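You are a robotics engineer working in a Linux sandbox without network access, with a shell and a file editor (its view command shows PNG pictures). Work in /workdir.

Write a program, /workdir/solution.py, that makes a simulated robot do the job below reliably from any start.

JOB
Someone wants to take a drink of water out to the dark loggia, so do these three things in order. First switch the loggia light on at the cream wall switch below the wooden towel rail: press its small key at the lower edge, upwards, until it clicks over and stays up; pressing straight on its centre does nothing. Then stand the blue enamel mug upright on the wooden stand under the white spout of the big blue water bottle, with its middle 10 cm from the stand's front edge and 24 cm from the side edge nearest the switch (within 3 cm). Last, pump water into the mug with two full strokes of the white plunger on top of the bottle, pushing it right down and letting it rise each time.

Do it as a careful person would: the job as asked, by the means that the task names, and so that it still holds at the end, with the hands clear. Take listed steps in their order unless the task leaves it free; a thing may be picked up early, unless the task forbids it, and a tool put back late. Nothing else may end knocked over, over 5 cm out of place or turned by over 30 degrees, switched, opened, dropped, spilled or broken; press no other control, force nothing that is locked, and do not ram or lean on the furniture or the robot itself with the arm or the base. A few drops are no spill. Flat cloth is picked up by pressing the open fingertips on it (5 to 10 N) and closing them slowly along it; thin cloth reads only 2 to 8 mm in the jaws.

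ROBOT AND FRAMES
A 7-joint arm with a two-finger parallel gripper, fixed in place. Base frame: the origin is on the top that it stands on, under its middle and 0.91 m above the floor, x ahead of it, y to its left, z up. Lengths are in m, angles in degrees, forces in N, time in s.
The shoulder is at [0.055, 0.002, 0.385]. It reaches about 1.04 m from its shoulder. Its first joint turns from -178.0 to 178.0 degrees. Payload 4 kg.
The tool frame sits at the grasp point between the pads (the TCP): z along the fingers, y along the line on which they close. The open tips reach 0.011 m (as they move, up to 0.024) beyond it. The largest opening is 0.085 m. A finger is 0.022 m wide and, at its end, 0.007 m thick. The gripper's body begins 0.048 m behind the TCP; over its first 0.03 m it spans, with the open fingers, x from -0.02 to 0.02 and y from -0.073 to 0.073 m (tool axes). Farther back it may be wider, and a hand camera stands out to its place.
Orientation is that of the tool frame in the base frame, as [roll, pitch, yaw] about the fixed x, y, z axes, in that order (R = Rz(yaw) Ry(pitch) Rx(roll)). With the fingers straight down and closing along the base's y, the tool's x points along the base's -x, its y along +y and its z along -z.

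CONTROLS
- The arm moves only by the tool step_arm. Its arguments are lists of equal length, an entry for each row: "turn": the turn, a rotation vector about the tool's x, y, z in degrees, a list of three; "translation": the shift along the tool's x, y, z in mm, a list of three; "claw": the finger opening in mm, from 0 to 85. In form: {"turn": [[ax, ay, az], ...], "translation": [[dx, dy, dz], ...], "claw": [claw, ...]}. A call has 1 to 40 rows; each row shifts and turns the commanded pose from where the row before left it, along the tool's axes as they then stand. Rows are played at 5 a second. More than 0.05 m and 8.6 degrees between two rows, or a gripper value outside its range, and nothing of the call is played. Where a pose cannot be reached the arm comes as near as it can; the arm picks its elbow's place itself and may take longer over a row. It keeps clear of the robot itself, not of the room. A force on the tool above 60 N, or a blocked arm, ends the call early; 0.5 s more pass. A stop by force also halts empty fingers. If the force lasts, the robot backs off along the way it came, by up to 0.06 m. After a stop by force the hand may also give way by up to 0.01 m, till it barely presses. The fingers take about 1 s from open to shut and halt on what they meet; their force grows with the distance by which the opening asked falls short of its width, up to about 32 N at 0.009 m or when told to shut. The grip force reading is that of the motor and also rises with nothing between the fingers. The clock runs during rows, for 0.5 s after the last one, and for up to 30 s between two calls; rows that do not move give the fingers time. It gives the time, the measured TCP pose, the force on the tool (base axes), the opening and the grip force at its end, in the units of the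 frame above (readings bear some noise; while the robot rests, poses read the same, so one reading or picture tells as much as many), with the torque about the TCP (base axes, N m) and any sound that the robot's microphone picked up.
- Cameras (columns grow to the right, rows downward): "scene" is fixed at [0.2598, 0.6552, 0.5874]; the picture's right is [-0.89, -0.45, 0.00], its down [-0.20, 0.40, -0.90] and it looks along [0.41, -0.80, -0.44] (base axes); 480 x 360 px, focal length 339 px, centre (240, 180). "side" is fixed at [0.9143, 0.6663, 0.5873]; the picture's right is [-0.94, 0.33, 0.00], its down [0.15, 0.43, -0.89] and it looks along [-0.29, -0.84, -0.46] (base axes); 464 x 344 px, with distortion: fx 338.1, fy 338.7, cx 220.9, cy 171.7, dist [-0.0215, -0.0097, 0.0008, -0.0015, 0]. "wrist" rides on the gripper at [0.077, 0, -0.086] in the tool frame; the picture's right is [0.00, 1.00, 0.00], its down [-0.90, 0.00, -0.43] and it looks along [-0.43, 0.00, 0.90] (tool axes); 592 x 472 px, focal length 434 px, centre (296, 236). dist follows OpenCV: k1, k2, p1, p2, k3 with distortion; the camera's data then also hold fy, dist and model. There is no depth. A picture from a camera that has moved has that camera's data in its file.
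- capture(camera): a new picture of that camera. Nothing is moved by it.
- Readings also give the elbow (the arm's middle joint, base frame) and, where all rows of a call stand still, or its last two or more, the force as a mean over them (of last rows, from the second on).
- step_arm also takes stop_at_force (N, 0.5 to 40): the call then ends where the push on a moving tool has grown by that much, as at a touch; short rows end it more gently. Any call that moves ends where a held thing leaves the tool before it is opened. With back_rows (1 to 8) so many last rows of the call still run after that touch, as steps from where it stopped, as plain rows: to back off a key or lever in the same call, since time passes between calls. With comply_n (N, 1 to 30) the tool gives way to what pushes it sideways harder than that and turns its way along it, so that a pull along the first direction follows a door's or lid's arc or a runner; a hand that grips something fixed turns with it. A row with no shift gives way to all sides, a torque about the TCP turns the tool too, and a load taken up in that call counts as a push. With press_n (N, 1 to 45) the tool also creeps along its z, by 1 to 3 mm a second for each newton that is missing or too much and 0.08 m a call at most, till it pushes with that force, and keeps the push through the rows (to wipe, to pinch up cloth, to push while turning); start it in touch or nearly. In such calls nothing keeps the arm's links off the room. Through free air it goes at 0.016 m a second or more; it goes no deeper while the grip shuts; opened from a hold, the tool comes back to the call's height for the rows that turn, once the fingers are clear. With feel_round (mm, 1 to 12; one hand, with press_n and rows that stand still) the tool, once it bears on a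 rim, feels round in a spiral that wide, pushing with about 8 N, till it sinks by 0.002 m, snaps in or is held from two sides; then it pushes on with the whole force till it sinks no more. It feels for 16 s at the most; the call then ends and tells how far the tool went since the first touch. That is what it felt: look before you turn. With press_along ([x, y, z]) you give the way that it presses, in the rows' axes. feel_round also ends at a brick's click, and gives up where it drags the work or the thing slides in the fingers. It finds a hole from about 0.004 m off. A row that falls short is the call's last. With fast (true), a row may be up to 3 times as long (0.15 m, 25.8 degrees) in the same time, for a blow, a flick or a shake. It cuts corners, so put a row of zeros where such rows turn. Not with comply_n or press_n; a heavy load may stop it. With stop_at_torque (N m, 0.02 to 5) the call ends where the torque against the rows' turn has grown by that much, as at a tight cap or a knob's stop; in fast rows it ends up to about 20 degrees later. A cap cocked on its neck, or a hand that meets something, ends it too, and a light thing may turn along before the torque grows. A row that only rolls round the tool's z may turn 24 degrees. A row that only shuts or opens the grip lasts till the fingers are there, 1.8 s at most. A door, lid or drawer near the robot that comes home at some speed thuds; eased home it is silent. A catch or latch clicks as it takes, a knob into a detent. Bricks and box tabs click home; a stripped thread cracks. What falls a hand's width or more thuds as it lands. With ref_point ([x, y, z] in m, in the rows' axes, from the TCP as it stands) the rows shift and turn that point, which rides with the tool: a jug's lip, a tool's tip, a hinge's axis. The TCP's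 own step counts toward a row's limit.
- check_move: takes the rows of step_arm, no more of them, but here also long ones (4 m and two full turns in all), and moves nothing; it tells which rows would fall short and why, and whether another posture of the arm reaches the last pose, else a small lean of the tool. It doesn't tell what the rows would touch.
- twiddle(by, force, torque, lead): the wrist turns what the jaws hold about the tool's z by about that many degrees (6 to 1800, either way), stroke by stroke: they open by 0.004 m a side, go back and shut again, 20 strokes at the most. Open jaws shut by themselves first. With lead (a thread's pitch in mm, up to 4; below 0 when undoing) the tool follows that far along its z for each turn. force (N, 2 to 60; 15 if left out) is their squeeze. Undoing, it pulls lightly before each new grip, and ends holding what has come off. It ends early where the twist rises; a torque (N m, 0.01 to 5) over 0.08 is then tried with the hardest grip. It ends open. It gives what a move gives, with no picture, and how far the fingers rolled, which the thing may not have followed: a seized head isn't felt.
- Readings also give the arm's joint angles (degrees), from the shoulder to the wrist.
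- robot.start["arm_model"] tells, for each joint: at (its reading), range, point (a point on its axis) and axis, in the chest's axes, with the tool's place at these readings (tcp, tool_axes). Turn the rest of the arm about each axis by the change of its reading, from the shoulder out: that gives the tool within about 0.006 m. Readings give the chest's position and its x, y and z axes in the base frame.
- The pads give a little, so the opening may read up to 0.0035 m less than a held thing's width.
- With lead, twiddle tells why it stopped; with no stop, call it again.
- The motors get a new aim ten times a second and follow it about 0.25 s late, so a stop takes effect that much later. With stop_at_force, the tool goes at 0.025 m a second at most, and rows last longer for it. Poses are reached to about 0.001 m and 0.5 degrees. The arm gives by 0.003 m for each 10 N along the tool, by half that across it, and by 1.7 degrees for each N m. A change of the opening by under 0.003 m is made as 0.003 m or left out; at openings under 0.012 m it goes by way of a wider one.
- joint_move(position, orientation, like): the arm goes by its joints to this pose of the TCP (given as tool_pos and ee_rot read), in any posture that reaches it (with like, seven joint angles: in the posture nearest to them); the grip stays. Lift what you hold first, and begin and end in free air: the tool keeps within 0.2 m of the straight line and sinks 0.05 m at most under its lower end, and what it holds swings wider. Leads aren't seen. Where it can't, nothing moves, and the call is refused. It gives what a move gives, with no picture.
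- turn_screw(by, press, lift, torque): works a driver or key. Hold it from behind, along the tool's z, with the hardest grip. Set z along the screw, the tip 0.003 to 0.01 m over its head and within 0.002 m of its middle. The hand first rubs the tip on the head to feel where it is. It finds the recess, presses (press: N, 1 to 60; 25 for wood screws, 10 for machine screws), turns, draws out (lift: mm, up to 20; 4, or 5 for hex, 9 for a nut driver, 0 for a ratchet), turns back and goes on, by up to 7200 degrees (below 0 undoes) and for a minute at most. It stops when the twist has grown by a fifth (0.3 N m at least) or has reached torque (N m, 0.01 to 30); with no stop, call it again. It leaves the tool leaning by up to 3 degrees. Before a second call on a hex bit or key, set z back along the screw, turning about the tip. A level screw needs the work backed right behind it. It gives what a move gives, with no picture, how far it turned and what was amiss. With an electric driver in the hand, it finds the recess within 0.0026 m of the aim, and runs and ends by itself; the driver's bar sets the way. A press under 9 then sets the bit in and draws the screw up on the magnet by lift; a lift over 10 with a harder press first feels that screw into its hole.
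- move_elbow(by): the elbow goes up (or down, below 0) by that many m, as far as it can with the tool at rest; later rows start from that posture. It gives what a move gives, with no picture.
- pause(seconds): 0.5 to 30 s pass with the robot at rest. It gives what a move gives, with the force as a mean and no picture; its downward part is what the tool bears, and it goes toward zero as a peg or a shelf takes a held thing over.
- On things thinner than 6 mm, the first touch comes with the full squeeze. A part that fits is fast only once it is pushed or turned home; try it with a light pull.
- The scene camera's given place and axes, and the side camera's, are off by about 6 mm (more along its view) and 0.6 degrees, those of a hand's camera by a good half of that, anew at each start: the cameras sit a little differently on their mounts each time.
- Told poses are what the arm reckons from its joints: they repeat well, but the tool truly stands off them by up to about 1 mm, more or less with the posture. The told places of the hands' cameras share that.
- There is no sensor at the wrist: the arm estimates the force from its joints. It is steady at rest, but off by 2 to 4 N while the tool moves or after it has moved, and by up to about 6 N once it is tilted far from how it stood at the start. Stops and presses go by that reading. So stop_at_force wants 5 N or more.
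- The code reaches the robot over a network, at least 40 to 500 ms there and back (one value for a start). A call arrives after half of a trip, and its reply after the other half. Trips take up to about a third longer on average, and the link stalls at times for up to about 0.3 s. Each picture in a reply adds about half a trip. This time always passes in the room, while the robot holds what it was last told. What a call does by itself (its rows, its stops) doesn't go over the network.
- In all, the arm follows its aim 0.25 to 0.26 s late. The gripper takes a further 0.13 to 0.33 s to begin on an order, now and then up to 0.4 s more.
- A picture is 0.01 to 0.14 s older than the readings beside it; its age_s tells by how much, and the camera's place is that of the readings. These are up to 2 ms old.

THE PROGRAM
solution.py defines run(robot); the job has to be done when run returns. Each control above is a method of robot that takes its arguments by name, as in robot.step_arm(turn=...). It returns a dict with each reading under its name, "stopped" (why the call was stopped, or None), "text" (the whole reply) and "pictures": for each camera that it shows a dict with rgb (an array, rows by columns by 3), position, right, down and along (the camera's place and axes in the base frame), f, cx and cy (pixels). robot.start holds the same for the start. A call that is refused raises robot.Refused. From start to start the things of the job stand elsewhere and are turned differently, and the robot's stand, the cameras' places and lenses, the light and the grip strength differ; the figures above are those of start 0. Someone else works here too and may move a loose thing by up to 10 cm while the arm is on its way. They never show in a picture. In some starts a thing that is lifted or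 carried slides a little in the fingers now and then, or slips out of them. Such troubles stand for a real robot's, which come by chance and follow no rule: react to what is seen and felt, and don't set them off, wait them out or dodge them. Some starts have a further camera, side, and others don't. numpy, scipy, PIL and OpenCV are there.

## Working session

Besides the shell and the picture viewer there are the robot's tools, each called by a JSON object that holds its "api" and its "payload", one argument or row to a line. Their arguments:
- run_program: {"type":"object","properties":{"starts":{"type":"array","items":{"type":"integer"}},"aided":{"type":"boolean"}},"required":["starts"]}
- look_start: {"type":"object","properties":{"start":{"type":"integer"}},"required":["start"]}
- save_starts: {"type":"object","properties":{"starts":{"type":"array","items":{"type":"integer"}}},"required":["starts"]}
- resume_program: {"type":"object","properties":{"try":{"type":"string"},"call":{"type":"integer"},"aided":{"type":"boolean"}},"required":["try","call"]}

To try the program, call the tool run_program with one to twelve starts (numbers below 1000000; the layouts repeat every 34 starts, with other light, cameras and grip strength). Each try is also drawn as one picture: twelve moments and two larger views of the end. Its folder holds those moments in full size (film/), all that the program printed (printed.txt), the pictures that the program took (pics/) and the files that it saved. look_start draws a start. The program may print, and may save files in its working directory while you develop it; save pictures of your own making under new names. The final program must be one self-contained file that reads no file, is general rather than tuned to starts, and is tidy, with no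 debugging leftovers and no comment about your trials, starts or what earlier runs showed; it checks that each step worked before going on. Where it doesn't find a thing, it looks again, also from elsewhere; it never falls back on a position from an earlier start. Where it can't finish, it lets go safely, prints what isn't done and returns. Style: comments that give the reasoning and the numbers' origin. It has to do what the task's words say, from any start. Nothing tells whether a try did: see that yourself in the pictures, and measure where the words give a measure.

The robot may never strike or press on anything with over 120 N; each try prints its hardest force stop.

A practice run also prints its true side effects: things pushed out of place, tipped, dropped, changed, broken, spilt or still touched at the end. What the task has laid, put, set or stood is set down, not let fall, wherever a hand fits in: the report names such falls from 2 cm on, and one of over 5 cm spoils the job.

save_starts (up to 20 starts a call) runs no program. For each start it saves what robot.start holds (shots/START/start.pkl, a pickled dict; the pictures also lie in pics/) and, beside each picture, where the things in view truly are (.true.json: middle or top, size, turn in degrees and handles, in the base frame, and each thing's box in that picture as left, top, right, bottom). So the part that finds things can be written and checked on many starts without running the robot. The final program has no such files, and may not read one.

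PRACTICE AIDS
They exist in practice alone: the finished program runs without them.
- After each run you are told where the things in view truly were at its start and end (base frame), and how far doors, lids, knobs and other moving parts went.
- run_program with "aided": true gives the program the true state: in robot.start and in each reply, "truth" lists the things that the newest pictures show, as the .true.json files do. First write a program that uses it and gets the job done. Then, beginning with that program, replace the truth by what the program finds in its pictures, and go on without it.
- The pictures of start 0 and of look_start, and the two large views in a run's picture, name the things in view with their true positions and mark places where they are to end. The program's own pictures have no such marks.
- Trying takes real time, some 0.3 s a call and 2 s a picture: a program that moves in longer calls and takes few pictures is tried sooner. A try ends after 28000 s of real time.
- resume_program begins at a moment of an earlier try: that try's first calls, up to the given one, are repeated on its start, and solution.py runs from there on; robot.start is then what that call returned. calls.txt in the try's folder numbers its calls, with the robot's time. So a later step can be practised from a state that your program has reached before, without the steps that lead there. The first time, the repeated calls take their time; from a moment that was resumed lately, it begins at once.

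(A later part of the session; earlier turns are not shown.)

```bash
cd /workdir && wc -l main.py && sed -n 1,420p main.py
```

```text
832 main.py
"""Switch the loggia light on, stand the mug under the spout, and pump two strokes into it.

Everything is located with the wrist camera, because the wall or the arm can hide things from
the fixed cameras: the outline of each thing, whose size is known, is fitted to the edges in a
picture. Each step is checked by sight and touch before the next one begins.

Lengths are in m and angles in radians, in the base frame, unless a name or comment says otherwise.
"""
from collections import namedtuple
from itertools import product

import cv2
import numpy as np
from scipy.ndimage import map_coordinates
from scipy.optimize import least_squares
from scipy.spatial.transform import Rotation

UP = np.array([0.0, 0.0, 1.0])

# From the job's words.
FROM_FRONT, FROM_SIDE, TOLERANCE = 0.10, 0.24, 0.03
STROKES = 2

# From the robot's description.
BASE_OVER_FLOOR = 0.91
FINGER_HALF_WIDTH = 0.011
OPEN_TIP, SHUT_TIP = 0.011, 0.024        # how far the tips reach beyond the TCP
OPEN, SHUT = 85, 0                       # openings, mm
MOST_ROWS, ROW_TURN = 40, np.radians(8)
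MOST_PUSH = 52                           # N: over the 40 that a pump may take, under the stop at 60
WORKING_POSTURE = [-10, 12, 0, 90, 0, 60, 0]     # degrees: all rolling joints near their middle

# Sizes of the things, measured in close pictures.
STAND_WIDTH, STAND_DEPTH, STAND_HEIGHT = 0.478, 0.438, 0.585
SIDE_GAP = 0.055                         # free room beside the stand, up to door frame and counter
SLOT_WIDTH = 0.0215                      # the black slot in which the switch's key slides
KEY_FOOT, KEY_TRAVEL = 0.034, 0.014      # the lower edge of the key when off, under the slot's top
RIM_RADIUS, RIM_TUBE, RIM_HEIGHT = 0.0405, 0.002, 0.078      # the mug's dark rolled rim
HANDLE_REACH = 0.075                     # from the mug's axis
BOTTLE_RADIUS, BOTTLE_HEIGHT = 0.102, 0.32
PUMP_HEIGHT, PUMP_TRAVEL = 0.438, 0.030  # the plunger's top over the stand, and its stroke
# The pump's round edges as (radius, depth under the plunger's top).
CAP, SKIRT, COLLAR = (0.0335, 0.010), (0.031, 0.046), (0.040, 0.118)
# The spout's middle line in the same terms, ending at the outlet.
SPOUT = np.array([(0.05, 0.072), (0.10, 0.070), (0.145, 0.069), (0.162, 0.080), (0.175, 0.108)])
SPOUT_TUBE = 0.007

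KEY_GAP = 0.008                          # the tips come in this far below the key
# The stream stays inside the mug up to this far from its axis: inner radius 0.037, less the
# stream's own width.
CATCH_RADIUS = 0.028
# The mug is 0.082 wide, too close to the 0.085 opening, so its wall is pinched at the rim.
PINCH_RADIUS, PINCH_DEPTH, PINCH_OPENING = 0.039, 0.002, 44
# The leaning pads bear on the wall this far behind the TCP. Allowing for it keeps the mug from
# turning as they shut.
PINCH_AHEAD = 0.004
# Leaning this far, the wrist passes 0.12 m in front of the spout, which hangs 0.25 m over the rim.
LEAN = np.radians(25)
CLOSE_LOOK = 0.10                        # from this far back, no finger hides the rim
LIFT = 0.015                             # clears the flat top, and a slipping mug lands upright
# Balls (x, y, z, radius in the tool frame) that cover the fingers, the body, the cameras and,
# last, the wrist.
HAND = np.array([(0, 0.03, 0.01, 0.015), (0, -0.03, 0.01, 0.015), (0, 0.05, -0.06, 0.025),
                 (0, -0.05, -0.06, 0.025), (0, 0, -0.10, 0.05), (-0.05, 0, -0.11, 0.03),
                 (0.077, 0, -0.09, 0.035), (0.06, 0, -0.16, 0.05), (0, 0, -0.17, 0.05),
                 (0, 0, -0.24, 0.055), (0, 0, -0.31, 0.07)])
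SHOULDER = np.array([0.055, 0.002, 0.385])
WRIST_REACH = 0.715                      # the arm's 1.04 less the hand's 0.31, not quite stretched


class GiveUp(Exception):
    """The job cannot be taken further; the message says why."""


# ---------------------------------------------------------------------------------- geometry

def heading(angle):
    """The level unit vector(s) at this angle from the base's x."""
    angle = np.asarray(angle, float)
    return np.stack([np.cos(angle), np.sin(angle), np.zeros_like(angle)], -1)


def azimuth(vector):
    return np.arctan2(vector[1], vector[0])


def wrap(angle):
    return (angle + np.pi) % (2 * np.pi) - np.pi


def yaw_matrix(angle):
    return Rotation.from_rotvec(angle * UP).as_matrix()


def level_distance(a, b):
    return np.linalg.norm((np.asarray(a) - b)[..., :2], axis=-1)


def tool_axes(fingers, camera_side):
    """The tool's axes (columns) for fingers along one direction and the camera towards another."""
    z = fingers / np.linalg.norm(fingers)
    x = camera_side - z * (camera_side @ z)
    x = x / np.linalg.norm(x)
    return np.column_stack([x, np.cross(z, x), z])


def grid(*ranges):
    """All offsets within (reach, step) along x, y and z."""
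    axes = [np.arange(-reach, reach + step / 2, step) for reach, step in ranges]
    return np.stack(np.meshgrid(*axes), -1).reshape(-1, 3)


def pieces(corners, count=1):
    """Cut a line through these corners into short pieces: an array [piece, end, xyz]."""
    corners = np.asarray(corners, float)
    points = np.linspace(corners[:-1], corners[1:], count + 1)
    return np.stack([points[:-1], points[1:]], -2).reshape(-1, 2, 3)


def arc(centre, radius, middle=0.0, half=np.pi, count=48):
    """Pieces of a level circle, anticlockwise from above, so that its inside is on their left."""
    return pieces(centre + radius * heading(np.linspace(middle - half, middle + half, count + 1)))


class Pose(namedtuple("Pose", "position axes")):
    """The TCP, and the tool's axes as columns."""

    def shifted(self, vector):
        return Pose(self.position + vector, self.axes)

    def backed(self, distance):
        return self.shifted(-distance * self.axes[:, 2])


class Stand(namedtuple("Stand", "centre yaw")):
    """The stand's top. 'across' runs along its front edge, towards the wall with the switch."""

    @property
    def across(self):
        return heading(self.yaw)

    @property
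    def front(self):
        return heading(self.yaw + np.pi / 2)

    @property
    def corner(self):
        """Where the front edge meets the side edge nearest the switch."""
        return self.centre + self.across * STAND_WIDTH / 2 + self.front * STAND_DEPTH / 2

    @property
    def goal(self):
        return self.corner - self.across * FROM_SIDE - self.front * FROM_FRONT

    def outline(self):
        wide, deep = self.across * STAND_WIDTH, self.front * STAND_DEPTH
        return pieces(self.corner - np.array([0 * wide, wide, wide + deep, deep, 0 * wide]), 20)


class Pump(namedtuple("Pump", "top yaw")):
    """The middle of the plunger's top, and the direction of the spout."""

    @property
    def spout(self):
        return self.top + SPOUT[:, :1] * heading(self.yaw) - SPOUT[:, 1:] * UP

    @property
    def outlet(self):
        return self.spout[-1]


Mug = namedtuple("Mug", "rim handle")    # the middle of the rim, and the direction of the handle
Scene = namedtuple("Scene", "stand pump mug")


# ------------------------------------------------------------------------------------ seeing

# An edge to look for. 'shape' turns parameters into pieces; 'image' is higher on their left by
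# at least 'contrast' over 2 px or, if they are the middle of a tube of radius 'tube', inside it.
Edge = namedtuple("Edge", "image contrast shape tube", defaults=[0.0])


class View:
    """A wrist picture, with the camera's pose corrected by its mounting error."""

    def __init__(self, picture, mount_error):
        told = np.array([picture["right"], picture["down"], picture["along"]], float)
        self.position = np.asarray(picture["position"], float) + mount_error[:3] @ told
        self.axes = yaw_matrix(mount_error[3]) @ told
        self.focal = picture["f"]
        self.middle = np.array([picture["cx"], picture["cy"]]) - 0.5     # as an array index
        smooth = cv2.GaussianBlur(np.asarray(picture["rgb"], np.float32), (0, 0), 0.7)
        r, g, b = np.moveaxis(smooth, -1, 0)
        # Logarithms and colour ratios make an edge's contrast independent of the brightness;
        # the added constants keep the grain of dark pixels from counting.
        total = r + g + b + 30
        self.light, self.red, self.white = np.log(total / 3 + 10), np.log(r + 20), np.log(b + 20)
        self.wood, self.teal, self.blue = (g - b) / total, (g - r) / total, (b - r) / total

    def depth(self, points):
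        return (points - self.position) @ self.axes[2]

    def project(self, points):
        local = (points - self.position) @ self.axes.T
        return local[..., :2] / local[..., 2:] * self.focal + self.middle

    def on_plane(self, pixel, point, normal):
        """Where the pixel's ray meets the plane through 'point'."""
        ray = np.append((np.asarray(pixel) - self.middle) / self.focal, 1.0) @ self.axes
        return self.position + ray * ((point - self.position) @ normal) / (ray @ normal)

    @staticmethod
    def sample(image, pixels):
        return map_coordinates(image, [pixels[..., 1], pixels[..., 0]], order=1, cval=np.nan)

    def value_at(self, image, points):
        return self.sample(image, self.project(points))

    def response(self, edge, parts, offsets):
        """The edge's strength at these pixel offsets to the left of each piece."""
        ends = self.project(parts)
        middle, run = ends.mean(-2), ends[..., 1, :] - ends[..., 0, :]
        left = run[..., ::-1] * [1, -1] / (np.linalg.norm(run, axis=-1, keepdims=True) + 1e-9)

        def rise(offset):
            pixels = middle[..., None, :] + left[..., None, :] * offset[..., None]
            step = left[..., None, :]
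            return self.sample(edge.image, pixels + step) - self.sample(edge.image, pixels - step)

        if edge.tube:
            radius = (edge.tube * self.focal / self.depth(parts.mean(-2)))[..., None]
            strength = (rise(offsets - radius) - rise(offsets + radius)) / 2
        else:
            strength = rise(offsets)
        return np.nan_to_num(strength), middle, left

    def score(self, edge, candidates, blur):
        """For each candidate set of pieces, the share of it that lies on such an edge.

        The blur (px) widens the edges to the candidates' spacing. Strengths are capped, so that
        a whole faint outline beats a part of a glaring one.
        """
        wide = edge._replace(image=cv2.GaussianBlur(edge.image, (0, 0), blur))
        strength = self.response(wide, candidates, np.zeros(1))[0]
        return np.clip(strength / edge.contrast, -1, 1).mean((-2, -1))

    def fit(self, edges, guess, reaches):
        """Fit the parameters to the edges, which are sought within ever fewer pixels.

        Returns the parameters and, for each edge, the share of its pieces that then lie on it.
        """
        params = np.array(guess, float)
        for reach in reaches:
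            offsets, found = np.arange(-reach, reach + 0.1, 0.25), []
            for edge in edges:
                strength, middle, left = self.response(edge, edge.shape(params), offsets)
                peak = offsets[strength.argmax(1)]
                seen = (strength.max(1) > edge.contrast) & (np.abs(peak) < reach)
                found.append((middle + left * peak[:, None], left, seen))

            def misses(x):
                return [((self.project(edge.shape(x)).mean(1) - pixel) * left).sum(1) * seen
                        for edge, (pixel, left, seen) in zip(edges, found)]

            # The weak pull to the last estimate holds parameters that no seen edge fixes.
            last = params
            params = least_squares(lambda x: np.concatenate(misses(x) + [20 * (x - last)]), last,
                                   loss="cauchy", f_scale=max(0.5, reach / 4), x_scale=1e-3).x
        return params, [np.mean(seen & (np.abs(miss) < 1.5))
                        for miss, (_, _, seen) in zip(misses(params), found)]


def find_mount_error(view, pose, opening):
    """The camera's shift (its own axes) and roll, from the open fingers against the light wall."""
    inner, side, tip = opening / 2, FINGER_HALF_WIDTH, OPEN_TIP
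    finger = np.concatenate([
        pieces([(-0.0086, inner, tip - 0.021), (-0.0086, inner, tip - 0.008)], 8),  # pad's far side
        pieces([(-0.003, inner, tip), (0.007, inner, tip)], 8),                     # pad's end
        pieces([(side, inner + 0.001, tip), (side, inner + 0.006, tip)], 8)])       # tip's near edge
    outline = np.concatenate([finger, (finger * [1, -1, 1])[:, ::-1]]) @ pose.axes.T + pose.position
    local = (outline - view.position) @ view.axes.T
    edge = Edge(view.light, 0.1,
                lambda x: (local - x[:3]) @ yaw_matrix(x[3]).T @ view.axes + view.position)
    shifts = grid(*[(0.016, 0.002)] * 3)         # four times the stated mounting error
    scores = view.score(edge, outline - (shifts @ view.axes)[:, None, None], 3)
    error, (share,) = view.fit([edge], [*shifts[scores.argmax()], 0], (8, 4, 2, 2))
    return error if share > 0.7 else None


def find_stand(view, near=None):
    """The stand's top, which is yellower than both the red floor and the pale walls."""
    edge = Edge(view.wood, 0.015, lambda x: Stand(x[:3], x[3]).outline())
    if near is None:
        below = view.on_plane(view.middle, UP * (STAND_HEIGHT - BASE_OVER_FLOOR), UP)
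        centres, best = below + grid((0.3, 0.012), (0.42, 0.012), (0.04, 0.04)), -1.0
        for yaw in np.radians(np.arange(-16, 17, 4)):
            outline = Stand(np.zeros(3), yaw).outline()[::3]
            scores = view.score(edge, outline + centres[:, None, None], 3)
            if scores.max() > best:
                best, near = scores.max(), Stand(centres[scores.argmax()], yaw)
    x, _ = view.fit([edge], [*near.centre, near.yaw], (12, 6, 3))
    # The camera blurs colours more than brightness, and the top is lighter than the gaps round it.
    x, (share,) = view.fit([Edge(view.light, 0.05, edge.shape)], x, (5, 3, 2))
    return Stand(x[:3], x[3]) if share > 0.45 else None      # the bottle hides up to a quarter


def fit_slot(view, top, stand, reaches):
    """Refine the middle of the slot's top edge from its upper part, which the key never covers."""
    side, down = stand.front * SLOT_WIDTH / 2, -0.001 * UP
    outline = np.concatenate([pieces([side + 12 * down, side + 2 * down], 8),
                              pieces([0.8 * side, -0.8 * side], 10),
                              pieces([2 * down - side, 12 * down - side], 8)])
    top, (share,) = view.fit([Edge(view.light, 0.2, lambda x: outline + x)], top, reaches)
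    return top if share > 0.75 else None


def find_slot(view, stand):
    """The switch's slot: a black patch of the right size in the light wall beside the stand."""
    wall = stand.corner + stand.across * SIDE_GAP
    surround = cv2.morphologyEx(view.light, cv2.MORPH_CLOSE, np.ones((95, 95), np.uint8))
    dark = (surround - view.light > np.log(2.2)).astype(np.uint8)
    for left, upper, width, height, _ in cv2.connectedComponentsWithStats(dark)[2][1:]:
        guess = view.on_plane((left + (width - 1) / 2, upper - 0.5), wall, stand.across)
        scale = width * view.depth(guess) / view.focal / SLOT_WIDTH
        if 0.7 < scale < 1.4 and 0.6 * width < height < 2.2 * width:
            top = fit_slot(view, guess, stand, (8, 4, 2, 2))
            if top is not None:
                return top
    return None


def key_is_up(view, slot):
    """A raised key covers the upper part of the slot and bares the black lower part."""
    upper, lower = (view.value_at(view.light, slot - np.outer(depths, UP)).mean()
                    for depths in (np.linspace(0.008, 0.014, 7), np.linspace(0.029, 0.034, 7)))
    return upper - lower > np.log(1.8)


def cap_edge(view, near):
    """The far side of the plunger's white cap, against what is behind it."""
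    away = azimuth(near - view.position)
    return Edge(view.white, 0.05, lambda x: arc(x[:3] - CAP[1] * UP, CAP[0], away, 1.5, 16))


def find_pump(view, stand):
    """The pump, starting from its collar, which is the most teal thing over the stand."""
    spots = stand.centre + (PUMP_HEIGHT - 0.08) * UP + grid((0.22, 0.005), (0.22, 0.005), (0, 1))
    teal = np.nan_to_num(view.value_at(cv2.GaussianBlur(view.teal, (0, 0), 5), spots), nan=-1)
    near = spots[teal.argmax()] + 0.08 * UP
    shifts = grid((0.07, 0.002), (0.07, 0.002), (0, 1))
    for _ in range(2):                           # which side faces the camera depends on the place
        facing = azimuth(view.position - near)
        edges = [cap_edge(view, near),
                 Edge(-view.teal, 0.02, lambda x: arc(x[:3] - SKIRT[1] * UP, SKIRT[0], facing, 1.2, 16)),
                 Edge(view.teal, 0.02, lambda x: arc(x[:3] - COLLAR[1] * UP, COLLAR[0], facing, 1.4, 16))]
        scores = sum(view.score(e, e.shape(near) + shifts[:, None, None], 1.5) for e in edges)
        near = near + shifts[scores.argmax()]

    # The spout runs out towards the front; its level part shows its direction.
    spout = Edge(view.white, 0.15, lambda x: pieces(Pump(x[:3], x[3]).spout[:3], 10), SPOUT_TUBE)
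    yaws = azimuth(stand.front) + np.radians(np.arange(-80, 81))
    scores = view.score(spout, np.array([spout.shape(np.append(near, yaw)) for yaw in yaws]), 1.5)

    def standing(edge):
        return edge._replace(shape=lambda x: edge.shape(np.array([x[0], x[1], near[2], x[2]])))

    x, shares = view.fit([standing(edge) for edge in edges + [spout]],
                         [*near[:2], yaws[scores.argmax()]], (5, 3, 2))
    found = np.mean(shares[:3]) > 0.45 and shares[3] > 0.55
    return Pump(np.append(x[:2], near[2]), x[2]) if found else None


def plunger_is_up(view, pump):
    """From close above, a plunger that has stayed down looks a sixth smaller than the outline."""
    top, (share,) = view.fit([cap_edge(view, pump.top)], pump.top, (16, 8, 4, 2))
    return share > 0.45 and abs(top[2] - pump.top[2]) < PUMP_TRAVEL / 3


def rim_edge(view):
    """The rim has less red in it than the wood, the white inside and the light blue wall."""
    return Edge(-view.red, 0.08, lambda x: arc(x, RIM_RADIUS), RIM_TUBE)


def likeliest_rim(view, centres):
    """Of these middles, spaced 2 mm, the one with the clearest rim round it."""
    blur = 0.001 * view.focal / view.depth(centres.mean(0))      # half the spacing, in px
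    rims = arc(np.zeros(3), RIM_RADIUS) + centres[:, None, None]
    return centres[view.score(rim_edge(view)._replace(contrast=0.25), rims, blur).argmax()]


def find_mug(view, stand):
    """The upright mug anywhere on the stand, seen from above."""
    reach = (STAND_WIDTH / 2, 0.002)
    centres = stand.centre + RIM_HEIGHT * UP + grid(reach, reach, (0, 1))
    # No wood shows inside a mug. This rules out most of the stand, and rings in its grain.
    inside = arc(np.zeros(3), 0.7 * RIM_RADIUS, count=8)[:, 0] + centres[:, None]
    centres = centres[(np.nan_to_num(view.value_at(view.wood, inside)) > 0.12).sum(1) <= 1]
    if not len(centres):
        return None
    near, edge = likeliest_rim(view, centres), rim_edge(view)
    level = edge._replace(shape=lambda x: edge.shape(np.append(x, near[2])))
    x, (share,) = view.fit([level], near[:2], (3, 2, 2))
    if share < 0.5:                              # the spout hides up to a third
        return None
    rim = np.append(x, near[2])

    # The handle is a blue bar with something less blue on both sides; wood and white count alike.
    blue = np.maximum(view.blue, -0.03)
    angles = np.radians(np.arange(0, 360, 2))
    bar = rim - 0.014 * UP + heading(angles)[:, None] * np.linspace(0.05, 0.068, 7)[:, None]
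    aside = 0.014 * heading(angles + np.pi / 2)[:, None]
    sides = np.maximum(view.value_at(blue, bar + aside), view.value_at(blue, bar - aside))
    scores = np.nan_to_num(view.value_at(blue, bar) - sides).mean(1)
    return Mug(rim, angles[scores.argmax()]) if scores.max() > 0.04 else None


def find_rim_closely(view, near, least_share):
    """The rim's middle from near by, where its size in the picture also gives its height."""
    centres = near + grid((0.016, 0.002), (0.016, 0.002), (0.01, 0.002))    # twice a survey's error
    rim, (share,) = view.fit([rim_edge(view)], likeliest_rim(view, centres), (6, 4, 3, 2))
```

```bash
cd /workdir && sed -n 420,900p main.py
```

```text
    rim, (share,) = view.fit([rim_edge(view)], likeliest_rim(view, centres), (6, 4, 3, 2))
    return rim if share > least_share else None


# ---------------------------------------------------------------------------------- planning

# Where the rim's middle is to go, on which side of the leaning hand it is pinched (1 or -1), and
# the directions in which the hand leans at the start and at the end.
Plan = namedtuple("Plan", "target side first_lean last_lean")


def margin(scene, rim, handle):
    """By how much a mug there is within both the job's tolerance and the stream's reach.

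    The mug's "middle" may be its axis or the middle of it with its handle, so both have to do.
    """
    middle = rim + heading(handle) * (HANDLE_REACH - RIM_RADIUS) / 2
    return np.min([TOLERANCE - level_distance(rim, scene.stand.goal),
                   TOLERANCE - level_distance(middle, scene.stand.goal),
                   CATCH_RADIUS - level_distance(rim, scene.pump.outlet)], axis=0)


def best_spot(scene, handle):
    """The place for the rim's middle with the most margin, and that margin."""
    reach = (TOLERANCE, 0.001)
    spots = scene.stand.goal + RIM_HEIGHT * UP + grid(reach, reach, (0, 1))
    margins = margin(scene, spots, handle)
    return spots[margins.argmax()], margins.max()


def pinch_pose(rim, side, lean):
    """The hand on the rim. It leans along the mug's wall, so that the pads lie flat on it."""
    position = (rim + PINCH_RADIUS * heading(lean + side * np.pi / 2)
                + PINCH_AHEAD * heading(lean) - PINCH_DEPTH * UP)
    return Pose(position, tool_axes(-heading(lean) * np.tan(LEAN) - UP, heading(lean)))


def way_out(pinch, stand):
    """Back along the fingers, then up in front of the spout until the tips are above the pump."""
    back = pinch.backed(CLOSE_LOOK)
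    return [back, back.shifted(0.06 * stand.front + 0.32 * UP)]


def carry_path(rim, plan, pump):
    """(rim, lean) along an arc round the bottle, which a straight line might graze."""
    ends = np.array([(level_distance(spot, pump.top), wrap(azimuth(spot - pump.top) - pump.yaw), lean)
                     for spot, lean in ((rim, plan.first_lean), (plan.target, plan.last_lean))])
    axis = np.append(pump.top[:2], rim[2])
    return [(axis + distance * heading(pump.yaw + angle), lean)
            for distance, angle, lean in np.linspace(*ends, 6)]


def room_around(scene, points):
    """Each point's distance from bottle, pump, spout and the walls beside the stand."""
    stand, pump = scene.stand, scene.pump
    off_axis, height = level_distance(points, pump.top), points[..., 2] - stand.centre[2]
    gaps = [np.hypot(np.maximum(off_axis - radius, 0), np.maximum(height - top, 0))
            for radius, top in ((BOTTLE_RADIUS, BOTTLE_HEIGHT), (COLLAR[0], PUMP_HEIGHT))]
    spout = pieces(pump.spout, 2)[:, 1]
    gaps.append(np.linalg.norm(points[..., None, :] - spout, axis=-1).min(-1) - SPOUT_TUBE)
    gaps.append(STAND_WIDTH / 2 + SIDE_GAP - np.abs((points - stand.centre) @ stand.across))
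    return np.min(gaps, axis=0)


def clearance(scene, poses):
    """The least room that the hand has along these poses, to things and to the arm's reach."""
    balls = np.array([pose.position + HAND[:, :3] @ pose.axes.T for pose in poses])
    balls = np.linspace(balls[:-1], balls[1:], 9).reshape(-1, len(HAND), 3)
    return min((room_around(scene, balls) - HAND[:, 3]).min(),
               WRIST_REACH - np.linalg.norm(balls[:, -1] - SHOULDER, axis=-1).max())


def plan_move(scene):
    """Try all leans towards the front, and take the plan with the most room and margin."""
    stand, pump, mug = scene
    leans = azimuth(stand.front) + np.radians(np.arange(-70, 71, 10))
    best, best_score = None, -np.inf
    for side, first in product((1, -1), leans):
        pinch = pinch_pose(mug.rim, side, first)
        # The outer finger passes 0.06 from the axis; with the handle it is 0.03 wide.
        from_handle = 0.06 * abs(wrap(first + side * np.pi / 2 - mug.handle)) - 0.03
        room_to_pick = min(from_handle, clearance(scene, [pinch] + way_out(pinch, stand)))
        if room_to_pick < 0:
            continue
        for last in leans:
            target, spare = best_spot(scene, mug.handle + last - first)
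            plan = Plan(target, side, first, last)
            path = carry_path(mug.rim, plan, pump)
            poses = [pinch_pose(rim, side, lean) for rim, lean in path]
            handle = np.array([rim + HANDLE_REACH * heading(mug.handle + lean - first) for rim, lean in path])
            room = min(room_to_pick, clearance(scene, poses + way_out(poses[-1], stand)),
                       room_around(scene, handle[1:]).min())
            # Beyond three times the error of seeing and placing, more is no better; among equals
            # the least turning of mug and wrist wins.
            turning = abs(last - first) + abs(first - leans.mean()) / 2
            score = min(room, 0.03) + 2 * min(spare, 0.015) - 0.001 * turning
            if room > 0 and score > best_score:
                best, best_score = plan, score
    if best is None:
        raise GiveUp("the mug stands where the hand has no room to take it")
    return best


# ------------------------------------------------------------------------------------ moving

class Arm:
    """Moves the hand by poses in the base frame, and takes pictures with its camera."""

    def __init__(self, robot):
        self.robot, self.reading = robot, robot.start
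        self.opening, self.mount_error = OPEN, np.zeros(4)

    @property
    def pose(self):
        axes = Rotation.from_euler("xyz", self.reading["ee_rot"], degrees=True).as_matrix()
        return Pose(np.array(self.reading["tool_pos"]), axes)

    @property
    def height(self):
        return self.reading["tool_pos"][2]

    @property
    def force(self):
        return np.linalg.norm(self.reading["contact_force"])

    @property
    def holds_rim(self):
        """The rim is 4 mm thick and reads 5 to 7 mm between the pads; empty fingers read 0."""
        return self.opening == SHUT and 0.002 < self.reading["gripper_width"] < 0.012

    def is_at(self, pose):
        return np.linalg.norm(self.pose.position - pose.position) < 0.005

    def move(self, poses, step=0.04, **guard):
        """Go through the poses by rows of this length at most. Returns whether nothing stopped it."""
        rows, here = [], self.pose
        for pose in poses:
            shift = pose.position - here.position
            turn = Rotation.from_matrix(here.axes.T @ pose.axes).as_rotvec()
            count = int(np.ceil(max(np.linalg.norm(shift) / step, np.linalg.norm(turn) / ROW_TURN, 1)))
            for row in range(count):
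                axes = here.axes @ Rotation.from_rotvec(turn * row / count).as_matrix()
                rows.append(np.append(np.degrees(turn), 1000 * shift @ axes) / count)
            here = pose
        rows = np.array(rows + [np.zeros(6)])    # the still row lets the arm settle for a picture
        for first in range(0, len(rows), MOST_ROWS):
            part = rows[first:first + MOST_ROWS]
            self.reading = self.robot.step_arm(turn=part[:, :3].tolist(), translation=part[:, 3:].tolist(),
                                               claw=[self.opening] * len(part), **guard)
            if self.reading["stopped"]:
                return False
        return True

    def shift(self, vector, step, **guard):
        """Shift the commanded pose, which in a push lies ahead of the measured one."""
        return self.move([self.pose.shifted(vector)], step, **guard)

    def travel(self, *poses):
        """Go through free air, and make sure of having arrived."""
        if self.move(poses) and not self.is_at(poses[-1]):
            self.move(poses[-1:])
        if not self.is_at(poses[-1]):
            raise GiveUp("the arm did not get through: %s" % (self.reading["stopped"] or "it fell short"))

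    def change_posture(self, pose):
        """Go there by the joints, into a posture with the elbow up and room for every wrist turn."""
        angles = Rotation.from_matrix(pose.axes).as_euler("xyz", degrees=True)
        self.reading = self.robot.joint_move(position=pose.position.tolist(), orientation=angles.tolist(),
                                             like=WORKING_POSTURE)

    def grip(self, opening):
        if opening != self.opening:
            self.opening = opening
            self.move([self.pose])

    def look(self, calibrate=False):
        picture = self.robot.capture(camera="wrist")["pictures"]["wrist"]
        if calibrate:
            error = find_mount_error(View(picture, np.zeros(4)), self.pose, self.reading["gripper_width"])
            if error is not None:
                self.mount_error = error
        return View(picture, self.mount_error)


# ----------------------------------------------------------------------------------- the job

def looking_down(position, across):
    """Tilted by 18 degrees, the hand has its camera nearly plumb and its fingers out of the view."""
    return Pose(np.asarray(position, float), tool_axes(across * np.tan(np.radians(18)) - UP, across))


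class Job:
    """The three steps, and what is known to be done."""

    def __init__(self, robot):
        self.arm = Arm(robot)
        self.stand = None
        self.light_on, self.mug_placed, self.strokes = False, False, 0

    def not_done(self):
        steps = {"switching the light on": self.light_on,
                 "standing the mug under the spout": self.mug_placed,
                 "pumping (%d of %d strokes made)" % (self.strokes, STROKES): self.strokes == STROKES}
        return [step for step, done in steps.items() if not done]

    def locate_stand(self):
        """Look down on the room within reach, from the height at which the arm starts."""
        arm, ahead = self.arm, heading(0.0)
        # The change of posture swings the arm, so it begins near the middle, away from the walls.
        start = arm.pose
        arm.travel(Pose(np.array([0.42, np.clip(start.position[1], -0.15, 0.15), 0.45]), start.axes))
        places = [looking_down((x, y, 0.44), ahead)
                  for x, y in ((0.53, -0.10), (0.45, -0.22), (0.45, 0.05), (0.50, 0.25))]
        arm.change_posture(places[0])
        for place in places:
            arm.travel(place)
            self.stand = find_stand(arm.look())
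            if self.stand:
                return
        raise GiveUp("the wooden stand was not found")

    # ---- the light

    def locate_switch(self):
        """Look at the wall from 0.2 m off, at a switch's usual height. Returns that pose and the slot."""
        arm, stand = self.arm, self.stand
        arm.grip(OPEN)
        for aside, over_floor in ((0.0, 1.23), (-0.15, 1.26), (0.15, 1.26), (0.0, 1.40)):
            position = stand.corner - 0.14 * stand.across + aside * stand.front
            position[2] = over_floor - BASE_OVER_FLOOR
            lookout = Pose(position, tool_axes(stand.across, UP))
            arm.travel(lookout)
            slot = find_slot(arm.look(calibrate=True), stand)
            if slot is None:
                continue
            # From far the slot's width gives its distance to 15 mm, from near by to 2 mm.
            arm.travel(self.under_key(slot).backed(0.05))
            slot = find_slot(arm.look(calibrate=True), stand)
            if slot is not None:
                return lookout, slot
            arm.travel(lookout)
        raise GiveUp("the switch was not found")

    def under_key(self, slot):
        """The shut tips 5 mm off the plate, so 11 mm under the key, and KEY_GAP below its edge."""
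        position = (slot - (SHUT_TIP + 0.005) * self.stand.across
                    - (KEY_FOOT + KEY_GAP + FINGER_HALF_WIDTH) * UP)
        return Pose(position, tool_axes(self.stand.across, UP))

    def switch_light_on(self):
        arm = self.arm
        # The arm gives under a stiff key, so each new attempt pushes a little further.
        for extra in (0.002, 0.005, 0.008):
            lookout, slot = self.locate_switch()
            under = self.under_key(slot)
            if not key_is_up(arm.look(), slot):
                arm.grip(SHUT)
                if not arm.move([under.backed(0.03), under], step=0.005, stop_at_force=8):
                    arm.shift(-0.005 * self.stand.across, step=0.005)       # it met the plate
                arm.shift((KEY_GAP + KEY_TRAVEL + extra) * UP, step=0.004)
                # Straight back, so that the tips do not drag the key down again.
                arm.shift(-0.02 * self.stand.across, step=0.01)
                arm.travel(under.backed(0.05))
            self.light_on = key_is_up(arm.look(), slot)
            arm.travel(lookout)
            if self.light_on:
                return
        raise GiveUp("the switch's key did not stay up")

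    # ---- the mug

    def survey(self):
        """See stand, pump and mug in one picture, so that the camera's errors cancel between them."""
        arm = self.arm
        arm.opening = OPEN
        # From 0.7 m the whole top just fits the picture; the other places see past spout and bottle.
        for across, front, up in ((-0.07, -0.04, 0.70), (-0.13, 0.0, 0.75), (0.0, 0.02, 0.75),
                                  (-0.07, -0.12, 0.75)):
            stand = self.stand
            arm.travel(looking_down(stand.goal + across * stand.across + front * stand.front + up * UP,
                                    stand.across))
            view = arm.look()
            stand = find_stand(view, stand) or find_stand(view)
            if stand:
                self.stand = stand
                scene = Scene(stand, find_pump(view, stand), find_mug(view, stand))
                if all(scene):
                    return scene
        raise GiveUp("the upright mug and the pump were not both found on the stand")

    def reach_rim(self, rim, plan):
        """Close in on the rim in stages, looking at each. Returns it, or None if the mug has gone."""
        arm = self.arm
        arm.travel(pinch_pose(rim, plan.side, plan.first_lean).backed(CLOSE_LOOK))
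        rim = find_rim_closely(arm.look(), rim, 0.55)
        if rim is None:
            return None
        # At 0.033 the tips are just over the rim. The fingers hide ever more of it, at last about
        # half, so these looks only confirm that it is still where it was.
        pinch = pinch_pose(rim, plan.side, plan.first_lean)
        for distance, least_share in ((0.06, 0.4), (0.033, 0.4), (0.0, 0.2)):
            if not arm.move([pinch.backed(distance)], step=0.005, stop_at_force=7):
                return None
            seen = find_rim_closely(arm.look(), rim, least_share)
            if seen is None or np.linalg.norm(seen - rim) > 0.006:
                return None
        return rim

    def set_down(self, height):
        """Lower the mug until the stand bears it; it may have sunk in the fingers."""
        arm = self.arm
        for _ in range(2):                       # an early stop may be noise, so it is felt for again
            arm.shift((height - 0.008 - arm.height) * UP, step=0.002, stop_at_force=6)
            if arm.height < height + 0.004:
                return

    def carry(self, rim, plan, pump):
        """Pinch, lift and carry the mug. Wherever that ends, it is set down and let go."""
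        arm, height = self.arm, self.arm.height
        arm.grip(SHUT)
        try:
            if arm.holds_rim and arm.shift(LIFT * UP, step=0.005) and arm.holds_rim:
                path = carry_path(rim, plan, pump)[1:]
                arm.move([pinch_pose(spot + LIFT * UP, plan.side, lean) for spot, lean in path], step=0.015)
        finally:
            if arm.holds_rim:
                self.set_down(height)
            arm.grip(PINCH_OPENING)

    def move_mug(self, scene):
        """One attempt at moving the mug, ending with the hand high; the next survey judges it."""
        arm, plan = self.arm, plan_move(scene)
        back, high = way_out(pinch_pose(scene.mug.rim, plan.side, plan.first_lean), scene.stand)
        arm.opening = PINCH_OPENING
        arm.travel(high)
        rim = self.reach_rim(scene.mug.rim, plan)
        if rim is not None:
            # The survey is off for the target by as much as the close look shows for the mug.
            self.carry(rim, plan._replace(target=plan.target + rim - scene.mug.rim), scene.pump)
            back, high = way_out(arm.pose, scene.stand)
        arm.move([back], step=0.02)
        arm.travel(high)

    # ---- the pump

    def stroke(self, touch):
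        """Push the plunger from this pose of first touch to its stop. Returns whether it got there."""
        arm = self.arm
        arm.travel(touch.backed(0.006))
        pushed = 0.006 + PUMP_TRAVEL
        going = arm.shift(-pushed * UP, step=0.008)
        depth = touch.position[2] - arm.height
        # The arm gives about 1 mm for each 1.5 N of the spring, so the rest is felt for in short
        # steps: at the stop, a step no longer moves the hand.
        at_stop = False
        while going and not at_stop and arm.force < MOST_PUSH and depth < 1.5 * PUMP_TRAVEL:
            going = arm.shift(-0.004 * UP, step=0.004)
            pushed += 0.004
            gain = touch.position[2] - arm.height - depth
            depth += max(gain, 0)
            at_stop = gain < 0.0008 and depth > 0.75 * PUMP_TRAVEL
        arm.shift(pushed * UP, step=0.008)
        # The top's height is known to about 4 mm, an eighth of the stroke.
        return (at_stop or depth > 0.875 * PUMP_TRAVEL) and depth < 1.5 * PUMP_TRAVEL

    def pump_water(self, scene):
        """Make the missing strokes, each only with the plunger risen and the mug under the spout."""
        arm = self.arm
        touch = Pose(scene.pump.top + SHUT_TIP * UP, tool_axes(-UP, scene.stand.across))
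        arm.opening = SHUT
        while True:
            arm.travel(touch.backed(0.046))      # from here the camera sees both the cap and the mug
            for _ in range(5):
                view = arm.look()
                if plunger_is_up(view, scene.pump):
                    break
                arm.robot.pause(seconds=1.0)
            else:
                raise GiveUp("the plunger is not up")
            mug = find_mug(view, scene.stand)
            if self.strokes == STROKES or mug is None or margin(scene, *mug) < 0:
                return
            if not self.stroke(touch):
                raise GiveUp("the plunger did not go right down")
            self.strokes += 1

    def fill_mug(self):
        """Look, do what is next, and look again, until the last look shows the job done."""
        for attempt in range(10):
            scene = self.survey()
            # The job's measures are rounded to a centimetre, so half of one is kept in hand if
            # that can be had. Once water flows, a mug that is within them is left alone.
            wanted = 0.006 if attempt < 5 and not self.strokes else 0.0
            self.mug_placed = margin(scene, *scene.mug) >= wanted
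            if not self.mug_placed:
                self.move_mug(scene)
            elif self.strokes < STROKES:
                self.pump_water(scene)
            else:
                return
        raise GiveUp("the mug did not come to stay under the spout")


def run(robot):
    job = Job(robot)
    try:
        job.locate_stand()
        job.switch_light_on()
        job.fill_mug()
    except (GiveUp, robot.Refused) as reason:
        print("Stopped: %s. Not done: %s." % (reason, "; ".join(job.not_done()) or "the last check"))
    else:
        print("Done: the light is on, and the mug stands under the spout with two strokes of water.")
```

```bash
cd /workdir && cp main.py main_v1.py && cp main.py solution.py && cat devtail.py && cat t12.py && cat st.py && ls logs views && cat kin.py
```

```text
# ---- development wrapper
import pickle as _pk
_run = run
_LOG = []
def _wrap(name):
    f = globals()[name]
    def g(*a, **k):
        r = f(*a, **k); _LOG.append(dict(kind=name, result=_plain(r), shares=list(_SH))); _SH.clear(); return r
    globals()[name] = g
def _plain(r):
    return tuple(_plain(x) for x in r) if isinstance(r, tuple) else r
_SH = []
_fit = View.fit
def _fit2(self, *a):
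    r = _fit(self, *a); _SH.append([round(100 * float(x)) for x in r[1]]); return r
View.fit = _fit2
for _n in ("find_mount_error", "find_stand", "find_slot", "key_is_up", "find_pump", "plunger_is_up", "find_mug", "find_rim_closely", "plan_move"):
    _wrap(_n)
class _R:
    def __init__(s, r): s.r = r; s.start = r.start; s.Refused = r.Refused
    def __getattr__(s, n):
        def f(**k):
            x = getattr(s.r, n)(**k)
            _LOG.append(dict(kind=n, args=k, reply={a: b for a, b in x.items() if a != "pictures"}, pic=x.get("pictures", {}).get("wrist") if n == "capture" else None))
            return x
        return f
def run(robot):
    try: _run(_R(robot))
    finally: _pk.dump(_LOG, open("log.pkl", "wb"))
import pickle,glob,numpy as np,collections,sys
A=collections.defaultdict(list)
for f in sorted(glob.glob(sys.argv[1])):
    L=pickle.load(open(f,'rb'))
    for e in L:
        if 'reply' in e and e['kind']!='capture':
            r=e['reply'];p=r['tool_pos'];level=abs(r['ee_rot'][1])>60
            ph='level' if level else 'low' if p[2]<-.1 else 'high' if p[2]>.3 else 'pump' if p[1]<-.2 else 'gate'
            A[ph].append(r['joint angles'])
for k,a in A.items():print(k,np.min(a,0).round(),np.max(a,0).round())
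import pickle,glob,sys,numpy as np,collections,re
import kin
np.set_printoptions(precision=3,suppress=True,linewidth=250)
S=collections.defaultdict(list)
for f in sorted(sum([glob.glob(a) for a in sys.argv[1:]],[])):
    L=pickle.load(open(f,'rb'));k=0;goal=None;cl=[];notes=[];F=0;strokes=[];n=0;last=None
    for e in L:
        if e['kind']=='find_stand' and e['result'] is not None: goal=e['result'][0]+[0,.115,0]
    for i,e in enumerate(L):
        K=e['kind']
        if K=='plan_move':k=0;notes.append('plan%+d:%d>%d'%(e['result'][1],*np.round(np.degrees(e['result'][2:]))))
        if 'result' in e and K!='plan_move':
            if K=='find_rim_closely':K+=str(k);k+=1
            if e['result'] is None or (K=='plunger_is_up' and not e['result']): notes.append('no:'+K[5:]+str(e['shares'][-1:]))
            elif e['shares']: S[K].append(e['shares'][-1])
        if 'reply' in e and K!='capture':
            r=e['reply'];_,_,P=kin.fk(r['joint angles'])
            pts=np.concatenate([np.linspace(P[1],P[3],10)[3:],np.linspace(P[3],P[5],10),np.linspace(P[5],r['tool_pos'],8)])
            cnt=np.hypot(np.maximum(pts[:,0]-(goal[0]-.35),0),np.maximum(pts[:,2],0)).min()
            flt=np.hypot(np.maximum(np.linalg.norm(pts[:,:2]-(goal[:2]+[-.47,-.19]),axis=1)-.1,0),np.maximum(pts[:,2]-.32,0)).min()
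            wall=(pts[:,1]-(goal[1]-.35)).min()
            cl.append([cnt,flt,wall]);F=max(F,np.linalg.norm(r['contact_force']))
            if r.get('heard'):notes.append(str(r['heard']))
            if r['stopped']:
                notes.append('stop@%.3f'%r['tool_pos'][2] if 'force on the tool changed' in r['stopped'] else r['stopped'][:60])
            if last is not None and np.linalg.norm(last['contact_force'])>12 and r['tool_pos'][2]>last['tool_pos'][2]+.01: notes.append('bottom%.4f/%s'%(last['tool_pos'][2],np.round(last['contact_force']).astype(int).tolist()))
            last=r
    print(re.findall(r'start(\d+)',f)[0],np.min(cl,0),'Fmax',round(F),' '.join(notes))
for k,v in S.items(): print(k,'min',np.min(v,0),'median',np.median(v,0),len(v))
logs:
010_start137.pkl
010_start138.pkl
010_start140.pkl
010_start141.pkl
010_start142.pkl
010_start143.pkl
010_start144.pkl
010_start145.pkl
010_start146.pkl
010_start147.pkl
010_start148.pkl
010_start149.pkl
011_start150.pkl
011_start151.pkl
011_start152.pkl
011_start153.pkl
011_start154.pkl
011_start155.pkl
011_start156.pkl
011_start157.pkl
011_start158.pkl
011_start159.pkl
011_start160.pkl
011_start161.pkl

views:
012_start170.pkl
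012_start172.pkl
012_start179.pkl
012_start182.pkl
012_start186.pkl
012_start187.pkl
import numpy as np,pickle
from scipy.spatial.transform import Rotation as Rot
from scipy.optimize import least_squares
M=pickle.load(open('/workdir/shots/0/start.pkl','rb'))['arm_model']
CH=np.array([0,0,0.3849])
def fk(q):
    R=np.eye(3);t=np.zeros(3);pts=[]
    for i in range(7):
        p=np.array(M['point'][i]);a=np.array(M['axis'][i]);a/=np.linalg.norm(a)
        pts.append(R@p+t+CH)
        Ri=Rot.from_rotvec(a*np.radians(q[i]-M['at'][i])).as_matrix()
        t=t+R@(p-Ri@p);R=R@Ri
    return R@np.array(M['tcp'])+t+CH,R@np.array(M['tool_axes']).T,np.array(pts)
def ik(p,R,q0):
    lo,hi=np.array(M['range']).T
    def f(q):
        a,b,_=fk(q);return np.r_[(a-p)*1000,Rot.from_matrix(b@R.T).as_rotvec()*300,0.02*q[2],0.001*(q-q0)]
    r=least_squares(f,np.clip(q0,lo+1,hi-1),bounds=(lo,hi));return r.x,np.linalg.norm(r.fun[:6])
def frame(z,x):
    z=np.array(z,float);z/=np.linalg.norm(z);x=np.array(x,float);x-=z*(x@z);x/=np.linalg.norm(x);return np.c_[x,np.cross(z,x),z]
if __name__=='__main__':
    np.set_printoptions(precision=3,suppress=True)
    q0=np.array([0,20,0,90,0,60,0.])
    s,c=np.sin(np.radians(30)),np.cos(np.radians(30))
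    for n,p,R in [('home',[.45,-.05,.42],frame([0,0,-1],[1,0,0])),
      ('look45',[.55,0,.4],frame([1,0,-1],[1,0,0])),
      ('lookh',[.6,0,.36],frame([1,0,0],[0,0,1])),
      ('lookh',[.7,0,.3],frame([1,0,0],[0,0,1])),
      ('sw',[.82,0,.27],frame([1,0,0],[0,0,1])),
      ('sw',[.92,0.05,.27],frame([1,0,0],[0,0,1])),
      ('over',[.5,0.0,.2],frame([0,0,-1],[0,1,0])),
      ('mug',[.39,-.1,-.26],frame([0,-s,-c],[0,1,0])),
      ('mug',[.33,-.1,-.26],frame([0,-s,-c],[0,1,0])),
      ('goal',[.63,-.12,-.26],frame([0,-s,-c],[0,1,0])),
      ('far',[.75,-.12,-.26],frame([0,-s,-c],[0,1,0])),
      ('pump',[.68,-.3,.1],frame([0,0,-1],[0,1,0])),
      ('pump',[.55,-.3,.1],frame([0,0,-1],[0,1,0])),
      ]:
        q,e=ik(np.array(p),R,q0);print(n,p,q.round(0),round(e,2),fk(q)[2][[3,5]].ravel())
```

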